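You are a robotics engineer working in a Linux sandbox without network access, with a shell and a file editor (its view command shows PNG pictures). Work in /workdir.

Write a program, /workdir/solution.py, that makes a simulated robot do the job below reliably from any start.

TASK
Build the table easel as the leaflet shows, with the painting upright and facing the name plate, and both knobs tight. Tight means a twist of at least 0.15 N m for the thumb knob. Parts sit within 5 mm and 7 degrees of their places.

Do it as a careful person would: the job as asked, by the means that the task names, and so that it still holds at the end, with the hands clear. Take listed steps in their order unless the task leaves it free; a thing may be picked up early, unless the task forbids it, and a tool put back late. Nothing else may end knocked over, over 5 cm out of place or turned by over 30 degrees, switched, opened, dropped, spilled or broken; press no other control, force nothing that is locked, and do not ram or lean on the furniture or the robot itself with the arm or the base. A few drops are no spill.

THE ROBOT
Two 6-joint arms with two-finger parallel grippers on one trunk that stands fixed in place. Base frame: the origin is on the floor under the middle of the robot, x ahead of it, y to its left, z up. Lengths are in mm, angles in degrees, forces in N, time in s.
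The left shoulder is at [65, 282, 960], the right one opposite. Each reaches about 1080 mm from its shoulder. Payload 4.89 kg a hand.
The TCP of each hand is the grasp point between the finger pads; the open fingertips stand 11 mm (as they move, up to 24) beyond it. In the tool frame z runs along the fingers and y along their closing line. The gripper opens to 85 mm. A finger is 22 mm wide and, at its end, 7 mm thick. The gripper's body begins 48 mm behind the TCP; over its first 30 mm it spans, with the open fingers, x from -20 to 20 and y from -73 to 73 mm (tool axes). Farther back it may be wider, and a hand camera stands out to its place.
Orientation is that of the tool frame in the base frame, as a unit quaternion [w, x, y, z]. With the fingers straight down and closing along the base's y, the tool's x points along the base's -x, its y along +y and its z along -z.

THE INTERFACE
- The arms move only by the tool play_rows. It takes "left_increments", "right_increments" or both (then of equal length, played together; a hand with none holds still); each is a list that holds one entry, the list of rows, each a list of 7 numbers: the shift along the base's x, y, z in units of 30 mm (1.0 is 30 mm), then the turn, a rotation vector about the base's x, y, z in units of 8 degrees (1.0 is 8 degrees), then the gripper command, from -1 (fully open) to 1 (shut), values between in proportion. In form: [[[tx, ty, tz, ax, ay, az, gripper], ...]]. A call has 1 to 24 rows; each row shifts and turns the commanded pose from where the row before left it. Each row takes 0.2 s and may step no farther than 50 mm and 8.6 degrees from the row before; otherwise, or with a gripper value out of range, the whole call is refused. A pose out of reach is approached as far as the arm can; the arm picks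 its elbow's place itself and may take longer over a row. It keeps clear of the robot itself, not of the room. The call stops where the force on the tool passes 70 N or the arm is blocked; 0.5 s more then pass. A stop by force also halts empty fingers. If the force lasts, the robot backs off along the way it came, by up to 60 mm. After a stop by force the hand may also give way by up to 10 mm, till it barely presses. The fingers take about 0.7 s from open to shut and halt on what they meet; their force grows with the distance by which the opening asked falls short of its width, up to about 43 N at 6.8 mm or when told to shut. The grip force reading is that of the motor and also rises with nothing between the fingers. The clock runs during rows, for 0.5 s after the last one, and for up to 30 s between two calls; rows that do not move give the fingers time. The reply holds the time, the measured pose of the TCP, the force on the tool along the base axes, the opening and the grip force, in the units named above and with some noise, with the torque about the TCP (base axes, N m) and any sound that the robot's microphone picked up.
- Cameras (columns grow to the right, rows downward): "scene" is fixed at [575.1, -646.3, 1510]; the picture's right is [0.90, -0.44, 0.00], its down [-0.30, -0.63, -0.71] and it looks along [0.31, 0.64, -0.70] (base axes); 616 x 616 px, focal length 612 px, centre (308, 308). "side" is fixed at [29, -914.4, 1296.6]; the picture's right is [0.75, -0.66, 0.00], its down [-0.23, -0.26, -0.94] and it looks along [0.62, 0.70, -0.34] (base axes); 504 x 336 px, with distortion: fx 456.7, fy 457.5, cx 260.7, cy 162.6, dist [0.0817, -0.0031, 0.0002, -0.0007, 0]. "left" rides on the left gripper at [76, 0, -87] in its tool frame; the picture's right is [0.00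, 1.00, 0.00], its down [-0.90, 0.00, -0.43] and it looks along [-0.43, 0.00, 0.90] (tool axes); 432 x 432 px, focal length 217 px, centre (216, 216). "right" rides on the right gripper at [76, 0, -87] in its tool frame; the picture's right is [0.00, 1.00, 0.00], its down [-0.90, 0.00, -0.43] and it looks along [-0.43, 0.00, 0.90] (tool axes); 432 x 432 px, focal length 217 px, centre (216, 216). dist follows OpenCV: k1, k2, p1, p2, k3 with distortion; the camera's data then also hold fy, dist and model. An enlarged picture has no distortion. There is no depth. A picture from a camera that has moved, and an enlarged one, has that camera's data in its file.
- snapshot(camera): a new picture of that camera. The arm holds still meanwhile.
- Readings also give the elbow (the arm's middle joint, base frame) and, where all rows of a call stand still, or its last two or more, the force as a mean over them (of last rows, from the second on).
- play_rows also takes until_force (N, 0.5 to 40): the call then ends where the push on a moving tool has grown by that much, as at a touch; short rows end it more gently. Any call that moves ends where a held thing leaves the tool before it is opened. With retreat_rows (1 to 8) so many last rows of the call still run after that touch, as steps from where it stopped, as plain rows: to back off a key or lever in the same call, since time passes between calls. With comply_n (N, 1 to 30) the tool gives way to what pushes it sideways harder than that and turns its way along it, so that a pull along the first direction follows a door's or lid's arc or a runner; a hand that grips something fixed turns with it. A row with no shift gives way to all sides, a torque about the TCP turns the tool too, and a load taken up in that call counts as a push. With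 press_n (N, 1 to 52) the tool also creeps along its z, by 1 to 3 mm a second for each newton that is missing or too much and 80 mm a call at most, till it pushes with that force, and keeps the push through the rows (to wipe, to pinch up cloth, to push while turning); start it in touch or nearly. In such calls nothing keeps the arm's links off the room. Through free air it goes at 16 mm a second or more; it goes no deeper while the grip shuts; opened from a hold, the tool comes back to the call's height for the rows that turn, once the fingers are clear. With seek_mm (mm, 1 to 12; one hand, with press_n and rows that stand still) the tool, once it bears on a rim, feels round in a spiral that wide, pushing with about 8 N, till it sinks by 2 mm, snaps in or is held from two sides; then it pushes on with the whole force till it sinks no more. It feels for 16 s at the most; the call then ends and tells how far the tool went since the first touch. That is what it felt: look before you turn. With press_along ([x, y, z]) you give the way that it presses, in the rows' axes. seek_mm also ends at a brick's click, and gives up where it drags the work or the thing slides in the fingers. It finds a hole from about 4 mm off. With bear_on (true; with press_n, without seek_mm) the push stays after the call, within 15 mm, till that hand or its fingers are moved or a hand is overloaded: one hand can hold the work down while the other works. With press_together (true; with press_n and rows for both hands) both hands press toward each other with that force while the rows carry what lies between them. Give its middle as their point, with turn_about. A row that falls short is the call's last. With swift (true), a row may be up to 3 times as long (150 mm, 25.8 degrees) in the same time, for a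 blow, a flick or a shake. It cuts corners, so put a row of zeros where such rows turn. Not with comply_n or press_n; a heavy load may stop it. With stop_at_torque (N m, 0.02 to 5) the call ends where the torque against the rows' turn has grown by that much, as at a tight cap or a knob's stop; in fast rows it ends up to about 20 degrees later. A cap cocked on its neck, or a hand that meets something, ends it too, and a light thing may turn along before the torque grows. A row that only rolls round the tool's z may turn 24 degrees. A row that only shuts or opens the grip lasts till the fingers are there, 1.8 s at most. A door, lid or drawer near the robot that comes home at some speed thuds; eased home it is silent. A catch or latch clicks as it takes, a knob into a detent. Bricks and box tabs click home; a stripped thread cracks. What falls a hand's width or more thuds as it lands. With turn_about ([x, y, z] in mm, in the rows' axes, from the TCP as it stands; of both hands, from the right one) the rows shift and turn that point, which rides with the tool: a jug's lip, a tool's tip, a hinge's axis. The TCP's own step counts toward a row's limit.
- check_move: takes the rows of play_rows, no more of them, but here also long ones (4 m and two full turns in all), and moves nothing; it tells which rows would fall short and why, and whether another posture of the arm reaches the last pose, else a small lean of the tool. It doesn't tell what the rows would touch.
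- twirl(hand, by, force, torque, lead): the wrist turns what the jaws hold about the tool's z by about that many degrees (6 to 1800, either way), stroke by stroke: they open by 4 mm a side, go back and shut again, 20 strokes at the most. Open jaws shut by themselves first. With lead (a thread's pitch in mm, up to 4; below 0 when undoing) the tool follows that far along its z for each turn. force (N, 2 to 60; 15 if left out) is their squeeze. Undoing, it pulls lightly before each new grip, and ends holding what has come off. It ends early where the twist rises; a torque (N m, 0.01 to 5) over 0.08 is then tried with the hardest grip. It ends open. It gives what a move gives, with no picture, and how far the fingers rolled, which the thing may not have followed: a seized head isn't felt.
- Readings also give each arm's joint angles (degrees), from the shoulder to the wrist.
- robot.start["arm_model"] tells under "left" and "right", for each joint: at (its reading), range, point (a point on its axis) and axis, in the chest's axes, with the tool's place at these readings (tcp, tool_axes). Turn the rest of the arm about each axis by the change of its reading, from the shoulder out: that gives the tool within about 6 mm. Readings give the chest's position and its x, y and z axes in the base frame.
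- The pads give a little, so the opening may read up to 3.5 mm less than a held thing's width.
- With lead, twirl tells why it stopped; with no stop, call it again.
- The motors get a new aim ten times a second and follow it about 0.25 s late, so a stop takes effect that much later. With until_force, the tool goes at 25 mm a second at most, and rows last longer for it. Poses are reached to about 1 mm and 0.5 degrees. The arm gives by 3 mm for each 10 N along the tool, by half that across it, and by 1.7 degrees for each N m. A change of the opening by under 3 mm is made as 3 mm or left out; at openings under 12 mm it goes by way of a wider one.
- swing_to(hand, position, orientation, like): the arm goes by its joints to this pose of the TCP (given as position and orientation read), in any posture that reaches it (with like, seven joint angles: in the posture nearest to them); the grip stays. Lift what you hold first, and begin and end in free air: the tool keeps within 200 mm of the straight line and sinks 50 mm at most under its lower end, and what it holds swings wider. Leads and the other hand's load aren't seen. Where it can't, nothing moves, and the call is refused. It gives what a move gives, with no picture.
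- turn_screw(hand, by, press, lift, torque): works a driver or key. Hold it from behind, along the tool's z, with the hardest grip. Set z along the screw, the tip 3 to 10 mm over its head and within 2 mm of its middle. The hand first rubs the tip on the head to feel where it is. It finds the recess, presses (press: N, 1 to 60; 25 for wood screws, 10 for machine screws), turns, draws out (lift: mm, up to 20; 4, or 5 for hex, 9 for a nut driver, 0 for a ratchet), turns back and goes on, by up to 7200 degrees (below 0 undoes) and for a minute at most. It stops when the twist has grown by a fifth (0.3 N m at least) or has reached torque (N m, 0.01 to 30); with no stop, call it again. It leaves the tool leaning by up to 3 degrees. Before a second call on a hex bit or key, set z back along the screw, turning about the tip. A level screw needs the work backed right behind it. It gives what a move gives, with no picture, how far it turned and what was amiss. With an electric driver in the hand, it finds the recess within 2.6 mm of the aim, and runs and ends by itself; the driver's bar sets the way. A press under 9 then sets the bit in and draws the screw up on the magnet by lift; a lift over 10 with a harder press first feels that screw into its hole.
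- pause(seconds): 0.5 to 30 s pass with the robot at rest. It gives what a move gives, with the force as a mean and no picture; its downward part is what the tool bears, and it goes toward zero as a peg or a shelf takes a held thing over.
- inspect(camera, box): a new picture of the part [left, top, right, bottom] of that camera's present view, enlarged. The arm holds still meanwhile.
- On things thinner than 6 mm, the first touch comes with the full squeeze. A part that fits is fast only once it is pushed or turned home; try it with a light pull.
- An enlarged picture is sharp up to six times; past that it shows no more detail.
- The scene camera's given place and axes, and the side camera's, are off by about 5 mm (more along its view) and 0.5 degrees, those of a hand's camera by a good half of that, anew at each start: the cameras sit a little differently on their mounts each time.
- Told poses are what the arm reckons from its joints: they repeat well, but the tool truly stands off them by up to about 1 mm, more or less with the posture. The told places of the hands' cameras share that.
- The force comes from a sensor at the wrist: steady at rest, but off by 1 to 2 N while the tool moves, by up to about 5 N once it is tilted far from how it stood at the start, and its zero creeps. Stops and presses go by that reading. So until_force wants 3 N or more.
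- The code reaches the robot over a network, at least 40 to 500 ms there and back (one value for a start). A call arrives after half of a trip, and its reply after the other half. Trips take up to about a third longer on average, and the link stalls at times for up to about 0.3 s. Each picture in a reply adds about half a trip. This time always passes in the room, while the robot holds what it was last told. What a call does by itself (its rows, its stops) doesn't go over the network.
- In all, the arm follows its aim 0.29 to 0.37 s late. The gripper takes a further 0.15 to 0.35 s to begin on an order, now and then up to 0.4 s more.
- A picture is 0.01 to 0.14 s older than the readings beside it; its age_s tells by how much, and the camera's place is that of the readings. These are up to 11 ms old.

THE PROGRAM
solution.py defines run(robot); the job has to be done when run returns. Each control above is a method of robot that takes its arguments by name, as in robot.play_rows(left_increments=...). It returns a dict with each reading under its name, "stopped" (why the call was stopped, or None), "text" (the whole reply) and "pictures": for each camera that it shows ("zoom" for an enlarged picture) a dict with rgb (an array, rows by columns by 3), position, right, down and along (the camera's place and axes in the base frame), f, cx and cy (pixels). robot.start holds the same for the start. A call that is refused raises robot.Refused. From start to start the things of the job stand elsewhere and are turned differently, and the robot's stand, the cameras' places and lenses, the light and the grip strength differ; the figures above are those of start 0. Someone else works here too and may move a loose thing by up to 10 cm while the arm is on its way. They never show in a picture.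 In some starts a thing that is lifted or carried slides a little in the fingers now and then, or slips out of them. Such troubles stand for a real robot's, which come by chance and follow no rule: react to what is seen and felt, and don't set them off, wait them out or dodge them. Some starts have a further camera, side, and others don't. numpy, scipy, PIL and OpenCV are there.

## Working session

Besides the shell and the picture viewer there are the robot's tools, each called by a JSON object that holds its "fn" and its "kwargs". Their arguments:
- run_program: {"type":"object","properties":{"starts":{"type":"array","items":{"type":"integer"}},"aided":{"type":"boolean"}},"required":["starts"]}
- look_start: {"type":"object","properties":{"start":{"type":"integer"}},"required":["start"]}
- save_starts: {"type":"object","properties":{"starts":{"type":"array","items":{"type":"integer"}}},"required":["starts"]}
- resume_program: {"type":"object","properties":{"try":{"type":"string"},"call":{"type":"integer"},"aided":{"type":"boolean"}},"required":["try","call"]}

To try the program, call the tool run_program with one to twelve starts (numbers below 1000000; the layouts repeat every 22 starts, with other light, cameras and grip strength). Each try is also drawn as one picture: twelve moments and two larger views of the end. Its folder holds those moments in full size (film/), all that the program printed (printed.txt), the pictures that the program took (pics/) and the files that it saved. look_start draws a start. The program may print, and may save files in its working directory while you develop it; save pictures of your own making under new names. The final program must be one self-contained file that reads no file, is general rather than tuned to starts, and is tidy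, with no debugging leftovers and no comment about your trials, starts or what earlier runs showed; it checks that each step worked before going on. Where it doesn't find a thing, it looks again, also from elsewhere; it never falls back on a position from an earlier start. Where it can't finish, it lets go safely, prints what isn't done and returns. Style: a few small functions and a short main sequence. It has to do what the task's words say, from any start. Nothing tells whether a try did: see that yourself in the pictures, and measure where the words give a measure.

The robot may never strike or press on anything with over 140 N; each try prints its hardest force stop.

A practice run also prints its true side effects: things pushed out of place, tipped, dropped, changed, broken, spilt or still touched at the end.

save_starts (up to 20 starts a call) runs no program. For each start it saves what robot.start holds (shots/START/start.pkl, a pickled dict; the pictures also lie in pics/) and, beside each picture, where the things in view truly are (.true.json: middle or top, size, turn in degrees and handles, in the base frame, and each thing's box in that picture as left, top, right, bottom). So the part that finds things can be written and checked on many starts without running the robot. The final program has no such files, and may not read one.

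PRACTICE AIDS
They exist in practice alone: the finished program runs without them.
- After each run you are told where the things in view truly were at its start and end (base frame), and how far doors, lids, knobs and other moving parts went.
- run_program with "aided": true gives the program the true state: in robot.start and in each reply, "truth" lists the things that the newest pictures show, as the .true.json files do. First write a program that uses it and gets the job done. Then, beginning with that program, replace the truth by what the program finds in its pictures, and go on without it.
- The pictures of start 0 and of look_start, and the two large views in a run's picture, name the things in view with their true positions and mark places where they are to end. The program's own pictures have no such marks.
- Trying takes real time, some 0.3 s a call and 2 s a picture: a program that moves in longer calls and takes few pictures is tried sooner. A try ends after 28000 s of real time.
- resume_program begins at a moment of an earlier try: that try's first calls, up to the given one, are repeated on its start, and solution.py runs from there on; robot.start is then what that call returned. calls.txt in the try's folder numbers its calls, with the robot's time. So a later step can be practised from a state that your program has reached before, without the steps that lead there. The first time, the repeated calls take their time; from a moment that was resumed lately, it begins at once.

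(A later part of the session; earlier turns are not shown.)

{"fn": "run_program", "kwargs": {"starts": [114,115,116,117,118,119,120,121,122,123,124,125], "aided": true}}

```text
start 114: the program ran to its end; ended at 2262 s after 774 calls; force stops 0; side effects: none; picture: runs/026_start114/film.png
truly, at the start (base frame, mm): easel base middle [916.0, 110.0, 755.0], turned 101.0 degrees; easel post middle [833.0, 411.0, 839.0], turned -75.0 degrees; collar middle [947.0, 480.0, 750.0], turned 148.0 degrees; easel post middle [861.0, 305.0, 839.0], turned -75.0 degrees; collar middle [953.0, 353.0, 750.0], turned -22.0 degrees; easel ledge middle [751.0, 100.0, 749.0], turned -107.0 degrees; panel painting middle [866.0, -118.0, 791.0], turned -62.0 degrees; clamp bar middle [692.0, 345.0, 748.0], turned 114.0 degrees; top rail middle [680.0, -212.0, 746.0], turned 98.0 degrees; sun crest middle [847.0, 358.0, 787.0], turned -75.0 degrees; stamped name plate middle [804.0, -151.0, 765.0], turned -62.0 degrees; thumb knob middle [988.0, -136.0, 750.0], turned -94.0 degrees; thumb knob middle [833.0, -302.0, 750.0], turned 171.0 degrees; post block middle [847.0, 358.0, 753.0], turned -75.0 degrees; panel block middle [835.0, -135.0, 749.0], turned -62.0 degrees
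truly, at the end (base frame, mm): easel base middle [684.0, 62.0, 755.0], turned 98.0 degrees; easel post middle [665.0, 149.0, 839.0], turned -84.0 degrees; collar middle [665.0, 148.0, 780.0], turned -172.0 degrees; easel post middle [690.0, -26.0, 839.0], turned -85.0 degrees; collar middle [690.0, -26.0, 780.0], turned 8.0 degrees; easel ledge middle [677.0, 61.0, 799.0], turned 98.0 degrees; panel painting middle [677.0, 62.0, 841.0], turned 98.0 degrees; clamp bar middle [678.0, 61.0, 885.0], turned -82.0 degrees; top rail middle [678.0, 63.0, 918.0], turned 98.0 degrees; sun crest middle [807.0, 344.0, 763.0], turned 74.0 degrees; stamped name plate middle [804.0, -151.0, 765.0], turned -62.0 degrees; thumb knob middle [665.0, 149.0, 934.0], turned -43.0 degrees; thumb knob middle [690.0, -26.0, 934.0], turned 170.0 degrees
Trying again: forced drop of bar.
Trying again: forced drop of knob 2.
Trying again: the knob did not screw on.
Trying again: forced drop of crest.
Not done: crest, plate (the crest is lost).

start 115: the program ran to its end; ended at 1889 s after 591 calls; force stops 0; side effects: none; picture: runs/026_start115/film.png
truly, at the start (base frame, mm): easel base middle [883.0, 46.0, 755.0], turned -62.0 degrees; easel post middle [945.0, 414.0, 839.0], turned -75.0 degrees; collar middle [629.0, 138.0, 750.0], turned 141.0 degrees; easel post middle [974.0, 308.0, 839.0], turned -75.0 degrees; collar middle [767.0, 349.0, 750.0], turned 90.0 degrees; easel ledge middle [712.0, 118.0, 749.0], turned -79.0 degrees; panel painting middle [886.0, -222.0, 791.0], turned -77.0 degrees; clamp bar middle [897.0, 225.0, 748.0], turned -175.0 degrees; top rail middle [677.0, -199.0, 746.0], turned 112.0 degrees; sun crest middle [960.0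, 361.0, 787.0], turned -75.0 degrees; stamped name plate middle [818.0, -238.0, 765.0], turned -77.0 degrees; thumb knob middle [958.0, -214.0, 750.0], turned -41.0 degrees; thumb knob middle [767.0, -388.0, 750.0], turned -5.0 degrees; panel block middle [852.0, -230.0, 749.0], turned -77.0 degrees
truly, at the end (base frame, mm): easel base middle [762.0, -1.0, 755.0], turned -62.0 degrees; easel post middle [726.0, 81.0, 839.0], turned -64.0 degrees; collar middle [810.0, -74.0, 780.0], turned 118.0 degrees; easel post middle [810.0, -75.0, 840.0], turned -153.0 degrees; collar middle [726.0, 81.0, 780.0], turned 118.0 degrees; easel ledge middle [768.0, 3.0, 799.0], turned -62.0 degrees; panel painting middle [768.0, 3.0, 841.0], turned -62.0 degrees; clamp bar middle [768.0, 3.0, 885.0], turned 118.0 degrees; top rail middle [768.0, 3.0, 918.0], turned 119.0 degrees; sun crest middle [904.0, 312.0, 763.0], turned -68.0 degrees; stamped name plate middle [818.0, -238.0, 765.0], turned -77.0 degrees; thumb knob middle [726.0, 81.0, 934.0], turned -130.0 degrees; thumb knob middle [809.0, -74.0, 935.0], turned -139.0 degrees
Trying again: forced drop of bar.
Trying again: forced drop of knob 1.
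Trying again: forced drop of crest.
Not done: crest, plate (the crest is lost).

start 116: the program ran to its end; ended at 2161 s after 665 calls; force stops 0; side effects: none; picture: runs/026_start116/film.png
truly, at the start (base frame, mm): easel base middle [864.0, -64.0, 755.0], turned -83.0 degrees; easel post middle [875.0, 229.0, 839.0], turned -98.0 degrees; collar middle [969.0, -43.0, 750.0], turned 66.0 degrees; easel post middle [860.0, 120.0, 839.0], turned -98.0 degrees; collar middle [963.0, 116.0, 750.0], turned -137.0 degrees; easel ledge middle [725.0, 23.0, 749.0], turned 76.0 degrees; panel painting middle [952.0, -378.0, 791.0], turned -86.0 degrees; clamp bar middle [774.0, 275.0, 748.0], turned -102.0 degrees; top rail middle [736.0, -295.0, 746.0], turned 43.0 degrees; sun crest middle [867.0, 175.0, 787.0], turned -98.0 degrees; stamped name plate middle [883.0, -383.0, 765.0], turned -86.0 degrees; thumb knob middle [682.0, -534.0, 750.0], turned -170.0 degrees; thumb knob middle [891.0, -242.0, 750.0], turned -90.0 degrees; post block middle [867.0, 175.0, 753.0], turned -98.0 degrees; panel block middle [917.0, -380.0, 749.0], turned -86.0 degrees
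truly, at the end (base frame, mm): easel base middle [725.0, -21.0, 755.0], turned -83.0 degrees; easel post middle [742.0, -107.0, 839.0], turned -84.0 degrees; collar middle [742.0, -108.0, 780.0], turned 6.0 degrees; easel post middle [722.0, 67.0, 839.0], turned -86.0 degrees; collar middle [722.0, 67.0, 780.0], turned -83.0 degrees; easel ledge middle [732.0, -20.0, 799.0], turned 97.0 degrees; panel painting middle [732.0, -20.0, 841.0], turned -83.0 degrees; clamp bar middle [732.0, -20.0, 885.0], turned 97.0 degrees; top rail middle [732.0, -19.0, 918.0], turned 97.0 degrees; sun crest middle [985.0, 69.0, 746.0], turned -10.0 degrees; stamped name plate middle [882.0, -383.0, 765.0], turned -86.0 degrees; thumb knob middle [742.0, -107.0, 934.0], turned -78.0 degrees; thumb knob middle [722.0, 67.0, 934.0], turned -45.0 degrees
Trying again: forced drop of bar.
Trying again: forced drop of knob 1.
Trying again: forced drop of crest.
Not done: crest, plate (the crest is lost).

start 117: the program ran to its end; ended at 1351 s after 532 calls; force stops 0; side effects: none; picture: runs/026_start117/film.png
truly, at the start (base frame, mm): easel base middle [907.0, 79.0, 755.0], turned -97.0 degrees; easel post middle [982.0, 405.0, 839.0], turned -117.0 degrees; collar middle [697.0, 11.0, 750.0], turned -169.0 degrees; easel post middle [931.0, 307.0, 839.0], turned -117.0 degrees; collar middle [704.0, 220.0, 750.0], turned 97.0 degrees; easel ledge middle [766.0, 158.0, 749.0], turned -91.0 degrees; panel painting middle [966.0, -211.0, 791.0], turned -116.0 degrees; clamp bar middle [700.0, 403.0, 748.0], turned 89.0 degrees; top rail middle [685.0, -197.0, 746.0], turned 126.0 degrees; sun crest middle [957.0, 356.0, 787.0], turned -117.0 degrees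; stamped name plate middle [903.0, -180.0, 765.0], turned -116.0 degrees; thumb knob middle [813.0, -252.0, 750.0], turned -73.0 degrees; thumb knob middle [676.0, -415.0, 750.0], turned 129.0 degrees
truly, at the end (base frame, mm): easel base middle [785.0, 42.0, 755.0], turned -71.0 degrees; easel post middle [821.0, -39.0, 839.0], turned -70.0 degrees; collar middle [821.0, -40.0, 780.0], turned -160.0 degrees; easel post middle [762.0, 127.0, 839.0], turned -70.0 degrees; collar middle [763.0, 127.0, 780.0], turned 109.0 degrees; easel ledge middle [792.0, 44.0, 799.0], turned -70.0 degrees; panel painting middle [877.0, -345.0, 743.0], turned -174.0 degrees; clamp bar middle [700.0, 403.0, 748.0], turned 89.0 degrees; top rail middle [700.0, -76.0, 746.0], turned 120.0 degrees; sun crest middle [957.0, 356.0, 787.0], turned -117.0 degrees; stamped name plate middle [901.0, -172.0, 765.0], turned -127.0 degrees; thumb knob middle [801.0, -199.0, 750.0], turned -76.0 degrees; thumb knob middle [650.0, -126.0, 750.0], turned 135.0 degrees
Trying again: forced drop of painting.
Trying again: the painting is not where it was.
Trying again: the painting is not where it was.
Trying again: the right hand stopped in row 3 (right hand): the held thing left the tool; the commanded pose is now the measured one.
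Trying again: the right hand stopped in row 3 (right hand): the held thing left the tool; the commanded pose is now the measured one.
Trying again: the right hand stopped in row 2 (right hand): the held thing left the tool; the commanded pose is now the measured one.
Not done: painting, bar, rail, knob 1, knob 2, crest, plate (the same step went wrong six times).

start 118: the program ran to its end; ended at 2393 s after 797 calls; force stops 0; side effects: none; picture: runs/026_start118/film.png
truly, at the start (base frame, mm): easel base middle [884.0, 94.0, 755.0], turned -159.0 degrees; easel post middle [871.0, 381.0, 839.0], turned -68.0 degrees; collar middle [621.0, 164.0, 750.0], turned -175.0 degrees; easel post middle [913.0, 279.0, 839.0], turned -68.0 degrees; collar middle [766.0, 312.0, 750.0], turned -168.0 degrees; easel ledge middle [683.0, -10.0, 749.0], turned -95.0 degrees; panel painting middle [898.0, -227.0, 791.0], turned -96.0 degrees; clamp bar middle [701.0, 331.0, 748.0], turned -93.0 degrees; top rail middle [667.0, -347.0, 746.0], turned -116.0 degrees; sun crest middle [892.0, 330.0, 787.0], turned -68.0 degrees; stamped name plate middle [829.0, -220.0, 765.0], turned -96.0 degrees; thumb knob middle [859.0, -46.0, 750.0], turned -12.0 degrees; thumb knob middle [643.0, -202.0, 750.0], turned 88.0 degrees; panel block middle [863.0, -223.0, 749.0], turned -96.0 degrees
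truly, at the end (base frame, mm): easel base middle [701.0, -21.0, 755.0], turned -115.0 degrees; easel post middle [669.0, -103.0, 839.0], turned -115.0 degrees; collar middle [669.0, -103.0, 780.0], turned 155.0 degrees; easel post middle [745.0, 56.0, 839.0], turned -115.0 degrees; collar middle [745.0, 56.0, 780.0], turned 154.0 degrees; easel ledge middle [707.0, -23.0, 799.0], turned 65.0 degrees; panel painting middle [770.0, -57.0, 762.0], turned -115.0 degrees; clamp bar middle [701.0, 331.0, 748.0], turned -93.0 degrees; top rail middle [625.0, -349.0, 746.0], turned -90.0 degrees; sun crest middle [892.0, 330.0, 787.0], turned -68.0 degrees; stamped name plate middle [829.0, -220.0, 765.0], turned -96.0 degrees; thumb knob middle [900.0, -75.0, 750.0], turned -16.0 degrees; thumb knob middle [643.0, -202.0, 750.0], turned 88.0 degrees
Trying again: forced drop of ledge.
Trying again: forced drop of painting.
Trying again: the painting cannot be made ready.
Trying again: the painting cannot be made ready.
Trying again: the right hand stopped in row 3 (right hand): the held thing left the tool; the commanded pose is now the measured one.
Trying again: the right hand stopped in row 3 (right hand): the held thing left the tool; the commanded pose is now the measured one.
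Trying again: the right hand stopped in row 3 (right hand): the held thing left the tool; the commanded pose is now the measured one.
Not done: painting, bar, rail, knob 1, knob 2, crest, plate (the same step went wrong six times).

start 119: the program ran to its end; ended at 2183 s after 641 calls; force stops 0; side effects: none; picture: runs/026_start119/film.png
truly, at the start (base frame, mm): easel base middle [793.0, -10.0, 755.0], turned 96.0 degrees; easel post middle [880.0, 315.0, 839.0], turned -107.0 degrees; collar middle [940.0, 36.0, 750.0], turned -105.0 degrees; easel post middle [848.0, 210.0, 839.0], turned -107.0 degrees; collar middle [908.0, 116.0, 750.0], turned -84.0 degrees; easel ledge middle [678.0, 24.0, 749.0], turned 92.0 degrees; panel painting middle [877.0, -259.0, 791.0], turned -86.0 degrees; clamp bar middle [731.0, 327.0, 748.0], turned -61.0 degrees; top rail middle [634.0, -288.0, 746.0], turned 85.0 degrees; sun crest middle [864.0, 263.0, 787.0], turned -107.0 degrees; stamped name plate middle [807.0, -264.0, 765.0], turned -86.0 degrees; thumb knob middle [994.0, -7.0, 750.0], turned 174.0 degrees; thumb knob middle [689.0, -126.0, 750.0], turned -102.0 degrees; panel block middle [842.0, -261.0, 749.0], turned -86.0 degrees
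truly, at the end (base frame, mm): easel base middle [745.0, -37.0, 755.0], turned 125.0 degrees; easel post middle [689.0, 31.0, 839.0], turned -144.0 degrees; collar middle [790.0, -113.0, 780.0], turned -55.0 degrees; easel post middle [790.0, -113.0, 839.0], turned -144.0 degrees; collar middle [688.0, 31.0, 780.0], turned -144.0 degrees; easel ledge middle [740.0, -42.0, 799.0], turned -54.0 degrees; panel painting middle [993.0, -4.0, 763.0], turned 59.0 degrees; clamp bar middle [731.0, 327.0, 748.0], turned -61.0 degrees; top rail middle [634.0, -288.0, 746.0], turned 85.0 degrees; sun crest middle [864.0, 263.0, 787.0], turned -107.0 degrees; stamped name plate middle [807.0, -264.0, 765.0], turned -86.0 degrees; thumb knob middle [994.0, -7.0, 750.0], turned 174.0 degrees; thumb knob middle [689.0, -126.0, 750.0], turned -102.0 degrees
Trying again: the base is not where it was.
Trying again: forced drop of painting.
Trying again: the knob is out of reach.
Trying again: the knob is out of reach.
Trying again: the knob is out of reach.
Trying again: the knob is out of reach.
Trying again: the knob is out of reach.
Not done: painting, bar, rail, knob 1, knob 2, crest, plate (the same step went wrong six times).

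start 120: the program ran to its end; ended at 1971 s after 628 calls; force stops 0; side effects: none; picture: runs/026_start120/film.png
truly, at the start (base frame, mm): easel base middle [818.0, 20.0, 755.0], turned 175.0 degrees; easel post middle [805.0, 250.0, 839.0], turned -110.0 degrees; collar middle [934.0, 237.0, 750.0], turned 82.0 degrees; easel post middle [768.0, 146.0, 839.0], turned -110.0 degrees; collar middle [926.0, 440.0, 750.0], turned 56.0 degrees; easel ledge middle [631.0, 60.0, 749.0], turned 90.0 degrees; panel painting middle [925.0, -252.0, 791.0], turned -80.0 degrees; clamp bar middle [738.0, 419.0, 748.0], turned 40.0 degrees; top rail middle [658.0, -310.0, 746.0], turned 90.0 degrees; sun crest middle [787.0, 198.0, 787.0], turned -110.0 degrees; stamped name plate middle [856.0, -264.0, 765.0], turned -80.0 degrees; thumb knob middle [815.0, -447.0, 750.0], turned 53.0 degrees; thumb knob middle [759.0, -207.0, 750.0], turned 154.0 degrees; post block middle [787.0, 198.0, 753.0], turned -110.0 degrees
truly, at the end (base frame, mm): easel base middle [721.0, -39.0, 755.0], turned 176.0 degrees; easel post middle [808.0, -51.0, 839.0], turned -96.0 degrees; collar middle [633.0, -40.0, 780.0], turned 175.0 degrees; easel post middle [633.0, -39.0, 839.0], turned -96.0 degrees; collar middle [809.0, -51.0, 780.0], turned -4.0 degrees; easel ledge middle [721.0, -45.0, 799.0], turned -4.0 degrees; panel painting middle [721.0, -45.0, 841.0], turned 176.0 degrees; clamp bar middle [721.0, -45.0, 885.0], turned -4.0 degrees; top rail middle [721.0, -43.0, 918.0], turned 176.0 degrees; sun crest middle [725.0, 210.0, 746.0], turned -95.0 degrees; stamped name plate middle [856.0, -264.0, 765.0], turned -80.0 degrees; thumb knob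 middle [808.0, -50.0, 934.0], turned 18.0 degrees; thumb knob middle [633.0, -38.0, 934.0], turned 119.0 degrees
Trying again: forced drop of collar 1.
Trying again: the collar slipped in the fingers.
Trying again: forced drop of rail.
Trying again: forced drop of crest.
Not done: crest, plate (the crest is lost).

start 121: the program ran to its end; ended at 1419 s after 474 calls; force stops 0; side effects: easel knob0 on the floor; picture: runs/026_start121/film.png
truly, at the start (base frame, mm): easel base middle [904.0, 98.0, 755.0], turned 124.0 degrees; easel post middle [993.0, 384.0, 839.0], turned -116.0 degrees; collar middle [708.0, 485.0, 750.0], turned 49.0 degrees; easel post middle [945.0, 285.0, 839.0], turned -116.0 degrees; collar middle [836.0, 463.0, 750.0], turned 58.0 degrees; easel ledge middle [694.0, 179.0, 749.0], turned -62.0 degrees; panel painting middle [921.0, -220.0, 791.0], turned -103.0 degrees; clamp bar middle [738.0, 343.0, 748.0], turned 174.0 degrees; top rail middle [740.0, -264.0, 746.0], turned 65.0 degrees; sun crest middle [969.0, 335.0, 787.0], turned -116.0 degrees; stamped name plate middle [853.0, -205.0, 765.0], turned -103.0 degrees; thumb knob middle [711.0, 35.0, 750.0], turned -177.0 degrees; thumb knob middle [652.0, 14.0, 750.0], turned -131.0 degrees; panel block middle [887.0, -212.0, 749.0], turned -103.0 degrees; post block middle [969.0, 335.0, 753.0], turned -116.0 degrees
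truly, at the end (base frame, mm): easel base middle [720.0, -58.0, 755.0], turned 22.0 degrees; easel post middle [636.0, -84.0, 839.0], turned -158.0 degrees; collar middle [799.0, -20.0, 780.0], turned 21.0 degrees; easel post middle [799.0, -19.0, 839.0], turned -69.0 degrees; collar middle [636.0, -84.0, 780.0], turned 21.0 degrees; easel ledge middle [717.0, -52.0, 799.0], turned 22.0 degrees; panel painting middle [717.0, -52.0, 841.0], turned 21.0 degrees; clamp bar middle [717.0, -52.0, 885.0], turned -158.0 degrees; top rail middle [717.0, -52.0, 918.0], turned 22.0 degrees; sun crest middle [969.0, 335.0, 787.0], turned -116.0 degrees; stamped name plate middle [854.0, -205.0, 765.0], turned -103.0 degrees; thumb knob middle [1057.0, 127.0, 10.0], turned -178.0 degrees; thumb knob middle [799.0, -19.0, 934.0], turned -123.0 degrees
Trying again: the left hand stopped in row 17 (left hand): the held thing left the tool; the commanded pose is now the measured one.
Trying again: forced drop of rail.
Trying again: forced drop of knob 2.
Not done: knob 2, crest, plate (the knob 2 is lost).

start 122: the program ran to its end; ended at 2246 s after 690 calls; force stops 0; side effects: easel rail on the floor; picture: runs/026_start122/film.png
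truly, at the start (base frame, mm): easel base middle [826.0, 41.0, 755.0], turned -109.0 degrees; easel post middle [913.0, 383.0, 839.0], turned -98.0 degrees; collar middle [953.0, -64.0, 750.0], turned 58.0 degrees; easel post middle [898.0, 274.0, 839.0], turned -98.0 degrees; collar middle [683.0, 214.0, 750.0], turned -110.0 degrees; easel ledge middle [695.0, 70.0, 749.0], turned -90.0 degrees; panel painting middle [835.0, -228.0, 791.0], turned -99.0 degrees; clamp bar middle [737.0, 301.0, 748.0], turned -9.0 degrees; top rail middle [651.0, -306.0, 746.0], turned -94.0 degrees; sun crest middle [906.0, 329.0, 787.0], turned -98.0 degrees; stamped name plate middle [765.0, -217.0, 765.0], turned -99.0 degrees; thumb knob middle [617.0, -148.0, 750.0], turned -129.0 degrees; thumb knob middle [636.0, 19.0, 750.0], turned 90.0 degrees; panel block middle [800.0, -223.0, 749.0], turned -99.0 degrees
truly, at the end (base frame, mm): easel base middle [721.0, 0.0, 755.0], turned -78.0 degrees; easel post middle [708.0, 88.0, 839.0], turned -78.0 degrees; collar middle [745.0, -85.0, 780.0], turned 11.0 degrees; easel post middle [745.0, -85.0, 839.0], turned -78.0 degrees; collar middle [709.0, 88.0, 780.0], turned -79.0 degrees; easel ledge middle [727.0, 2.0, 799.0], turned 102.0 degrees; panel painting middle [726.0, 3.0, 841.0], turned -78.0 degrees; clamp bar middle [726.0, 1.0, 885.0], turned -78.0 degrees; top rail middle [835.0, 61.0, 13.0], turned -121.0 degrees; sun crest middle [906.0, 329.0, 787.0], turned -98.0 degrees; stamped name plate middle [765.0, -217.0, 765.0], turned -99.0 degrees; thumb knob middle [617.0, -148.0, 750.0], turned -129.0 degrees; thumb knob middle [636.0, 19.0, 750.0], turned 90.0 degrees
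Trying again: forced drop of bar.
Trying again: forced drop of rail.
Trying again: the rail did not stay where it was put.
Trying again: the rail is not where it was.
Trying again: the fingers missed the rail.
Trying again: the rail is not where it was.
Trying again: the right hand stopped in row 3 (right hand): the held thing left the tool; the commanded pose is now the measured one.
Not done: rail, knob 1, knob 2, crest, plate (the same step went wrong six times).

start 123: the program ran to its end; ended at 973 s after 321 calls; force stops 0; side effects: none; picture: runs/026_start123/film.png
truly, at the start (base frame, mm): easel base middle [841.0, -7.0, 755.0], turned -91.0 degrees; easel post middle [966.0, 363.0, 839.0], turned -117.0 degrees; collar middle [693.0, 249.0, 750.0], turned -63.0 degrees; easel post middle [917.0, 264.0, 839.0], turned -117.0 degrees; collar middle [834.0, 147.0, 750.0], turned -14.0 degrees; easel ledge middle [714.0, 99.0, 749.0], turned 71.0 degrees; panel painting middle [846.0, -283.0, 791.0], turned -71.0 degrees; clamp bar middle [744.0, 401.0, 748.0], turned -26.0 degrees; top rail middle [696.0, -189.0, 746.0], turned -95.0 degrees; sun crest middle [942.0, 313.0, 787.0], turned -117.0 degrees; stamped name plate middle [780.0, -306.0, 765.0], turned -71.0 degrees; thumb knob middle [941.0, -183.0, 750.0], turned 144.0 degrees; thumb knob middle [646.0, -338.0, 750.0], turned -46.0 degrees; post block middle [942.0, 313.0, 753.0], turned -117.0 degrees; panel block middle [813.0, -295.0, 749.0], turned -71.0 degrees
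truly, at the end (base frame, mm): easel base middle [766.0, 2.0, 755.0], turned -64.0 degrees; easel post middle [812.0, -73.0, 839.0], turned -154.0 degrees; collar middle [734.0, 84.0, 780.0], turned -64.0 degrees; easel post middle [734.0, 84.0, 839.0], turned -64.0 degrees; collar middle [810.0, -74.0, 780.0], turned 26.0 degrees; easel ledge middle [772.0, 6.0, 799.0], turned -64.0 degrees; panel painting middle [792.0, -92.0, 813.0], turned -56.0 degrees; clamp bar middle [744.0, 401.0, 748.0], turned -26.0 degrees; top rail middle [696.0, -189.0, 746.0], turned -95.0 degrees; sun crest middle [942.0, 313.0, 787.0], turned -117.0 degrees; stamped name plate middle [780.0, -306.0, 765.0], turned -71.0 degrees; thumb knob middle [941.0, -183.0, 750.0], turned 144.0 degrees; thumb knob middle [646.0, -338.0, 750.0], turned -46.0 degrees
Trying again: forced drop of painting.
Trying again: the painting is not where it was.
Not done: painting, bar, rail, knob 1, knob 2, crest, plate (the painting is lost).

start 124: the program ran to its end; ended at 2124 s after 626 calls; force stops 0; side effects: none; picture: runs/026_start124/film.png
truly, at the start (base frame, mm): easel base middle [803.0, 2.0, 755.0], turned -91.0 degrees; easel post middle [903.0, 307.0, 839.0], turned -98.0 degrees; collar middle [655.0, -142.0, 750.0], turned -136.0 degrees; easel post middle [888.0, 199.0, 839.0], turned -98.0 degrees; collar middle [687.0, 33.0, 750.0], turned 180.0 degrees; easel ledge middle [976.0, -22.0, 749.0], turned 97.0 degrees; panel painting middle [863.0, -300.0, 791.0], turned -76.0 degrees; clamp bar middle [744.0, 367.0, 748.0], turned 98.0 degrees; top rail middle [701.0, -382.0, 746.0], turned -77.0 degrees; sun crest middle [896.0, 253.0, 787.0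], turned -98.0 degrees; stamped name plate middle [795.0, -318.0, 765.0], turned -76.0 degrees; thumb knob middle [904.0, -473.0, 750.0], turned 130.0 degrees; thumb knob middle [967.0, -356.0, 750.0], turned -14.0 degrees; panel block middle [829.0, -309.0, 749.0], turned -76.0 degrees
truly, at the end (base frame, mm): easel base middle [781.0, -42.0, 755.0], turned -91.0 degrees; easel post middle [790.0, 46.0, 839.0], turned -91.0 degrees; collar middle [786.0, -107.0, 784.0], turned 150.0 degrees; easel post middle [787.0, -62.0, 781.0], turned 90.0 degrees; collar middle [789.0, 46.0, 780.0], turned 179.0 degrees; easel ledge middle [784.0, -26.0, 872.0], turned -91.0 degrees; panel painting middle [863.0, -300.0, 791.0], turned -76.0 degrees; clamp bar middle [744.0, 367.0, 748.0], turned 98.0 degrees; top rail middle [701.0, -382.0, 746.0], turned -77.0 degrees; sun crest middle [896.0, 253.0, 787.0], turned -98.0 degrees; stamped name plate middle [795.0, -318.0, 765.0], turned -76.0 degrees; thumb knob middle [904.0, -473.0, 750.0], turned 130.0 degrees; thumb knob middle [967.0, -356.0, 750.0], turned -14.0 degrees
Trying again: the ledge is not in its seat.
Trying again: the fingers missed the ledge.
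Trying again: the fingers missed the ledge.
Trying again: the ledge is not where it was.
Trying again: the ledge is out of reach.
Trying again: the ledge is out of reach.
Not done: ledge, painting, bar, rail, knob 1, knob 2, crest, plate (the same step went wrong six times).

start 125: the program ran to its end; ended at 1719 s after 674 calls; force stops 0; side effects: none; picture: runs/026_start125/film.png
truly, at the start (base frame, mm): easel base middle [893.0, -42.0, 755.0], turned -10.0 degrees; easel post middle [880.0, 248.0, 839.0], turned -122.0 degrees; collar middle [863.0, 325.0, 750.0], turned 116.0 degrees; easel post middle [822.0, 155.0, 839.0], turned -122.0 degrees; collar middle [850.0, 78.0, 750.0], turned 48.0 degrees; easel ledge middle [768.0, -158.0, 749.0], turned -179.0 degrees; panel painting middle [882.0, -396.0, 791.0], turned -111.0 degrees; clamp bar middle [679.0, 222.0, 748.0], turned 55.0 degrees; top rail middle [668.0, -389.0, 746.0], turned -91.0 degrees; sun crest middle [851.0, 202.0, 787.0], turned -122.0 degrees; stamped name plate middle [817.0, -370.0, 765.0], turned -111.0 degrees; thumb knob middle [730.0, -394.0, 750.0], turned -36.0 degrees; thumb knob middle [746.0, -247.0, 750.0], turned 150.0 degrees; post block middle [851.0, 202.0, 753.0], turned -122.0 degrees
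truly, at the end (base frame, mm): easel base middle [721.0, -40.0, 755.0], turned -10.0 degrees; easel post middle [636.0, -17.0, 839.0], turned -102.0 degrees; collar middle [636.0, -17.0, 780.0], turned 170.0 degrees; easel post middle [809.0, -48.0, 839.0], turned -100.0 degrees; collar middle [809.0, -48.0, 780.0], turned -11.0 degrees; easel ledge middle [722.0, -32.0, 799.0], turned 170.0 degrees; panel painting middle [723.0, -33.0, 841.0], turned -10.0 degrees; clamp bar middle [722.0, -32.0, 885.0], turned -10.0 degrees; top rail middle [722.0, -33.0, 918.0], turned -10.0 degrees; sun crest middle [722.0, -33.0, 945.0], turned 170.0 degrees; stamped name plate middle [714.0, -76.0, 777.0], turned -10.0 degrees; thumb knob middle [636.0, -17.0, 934.0], turned -86.0 degrees; thumb knob middle [809.0, -48.0, 934.0], turned 94.0 degrees
Trying again: forced drop of painting.
Trying again: the right hand stopped in row 3 (right hand): the held thing left the tool; the commanded pose is now the measured one.
Trying again: the right hand stopped in row 3 (right hand): the held thing left the tool; the commanded pose is now the measured one.
Trying again: forced drop of bar.
The easel is built.
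```

```bash
cd /workdir; ls; ls dev; wc -l dev/*.py; cat brief.sh; cat dev/build.sh; ls -d */ | head -50; ls tries 2>/dev/null | tail -30
```

```text
__pycache__
brief.sh
dev
dev_bak1
dev_bak2
dev_bak3
dev_bak4
dev_bak5
mont.py
pics
runs
shots
solution.py
start0
a_geometry.py
b_vision.py
build.sh
c_robot.py
d_plan.py
e_find.py
e_lost.py
ed.py
f_job.py
g_main.py
lib.py
o_calib.py
o_d2.py
o_d3.py
o_d4.py
o_dbg.py
o_drop.py
o_f.py
o_f2.py
o_face.py
o_face2.py
o_fing.py
o_hold.py
o_knob.py
o_lens.py
o_m2.py
o_map.py
o_occ.py
o_plan.py
o_refit.py
o_resid.py
o_right.py
o_s.py
o_s2.py
o_shape.py
o_shape2.py
o_shape3.py
o_show.py
o_stats.py
o_stud.py
o_tab.py
t_collect.py
t_drop.py
t_force.py
t_job.py
t_log.py
t_resume.py
t_truth.py
t_x.py
tables.pkl
util.py
x0.py
   294 dev/a_geometry.py
   162 dev/b_vision.py
   189 dev/c_robot.py
   328 dev/d_plan.py
   129 dev/e_find.py
   158 dev/e_lost.py
     7 dev/ed.py
   434 dev/f_job.py
    46 dev/g_main.py
    16 dev/lib.py
    28 dev/o_calib.py
     8 dev/o_d2.py
     8 dev/o_d3.py
    12 dev/o_d4.py
     8 dev/o_dbg.py
    27 dev/o_drop.py
    14 dev/o_f.py
     8 dev/o_f2.py
    27 dev/o_face.py
     9 dev/o_face2.py
    80 dev/o_fing.py
    21 dev/o_hold.py
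    31 dev/o_knob.py
    18 dev/o_lens.py
     5 dev/o_m2.py
    17 dev/o_map.py
    10 dev/o_occ.py
    36 dev/o_plan.py
    26 dev/o_refit.py
    21 dev/o_resid.py
    40 dev/o_right.py
    16 dev/o_s.py
    16 dev/o_s2.py
    11 dev/o_shape.py
    19 dev/o_shape2.py
    17 dev/o_shape3.py
     8 dev/o_show.py
    16 dev/o_stats.py
    18 dev/o_stud.py
     8 dev/o_tab.py
    18 dev/t_collect.py
    43 dev/t_drop.py
    34 dev/t_force.py
    20 dev/t_job.py
   184 dev/t_log.py
    16 dev/t_resume.py
    48 dev/t_truth.py
     4 dev/t_x.py
    35 dev/util.py
    44 dev/x0.py
  2792 total
#!/bin/bash
# brief.sh RUN from-pattern to-pattern
sed -n "/$2/,/${3:-ZZZZ}/p" /workdir/runs/$1/log.txt | grep -v -e "off aim" -e "force on the tool changed" -e "== state lost" | sed 's/np.float64//g; s/  */ /g; s/moved \(\[[^]]*\]\) \[[^]]*\]/mv \1/; s/.size.: \[[^]]*\], //' | awk '/peck/{printf "%s%s", (p?" ":"  pecks "), $NF; p=1; next} {if(p)print ""; p=0; print}' | cut -c1-150
#!/bin/bash
cd /workdir/dev; cat [a-h]_*.py "$@" > ../solution.py; python -m py_compile ../solution.py && wc -l ../solution.py
__pycache__/
dev/
dev_bak1/
dev_bak2/
dev_bak3/
dev_bak4/
dev_bak5/
pics/
runs/
shots/
start0/
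```

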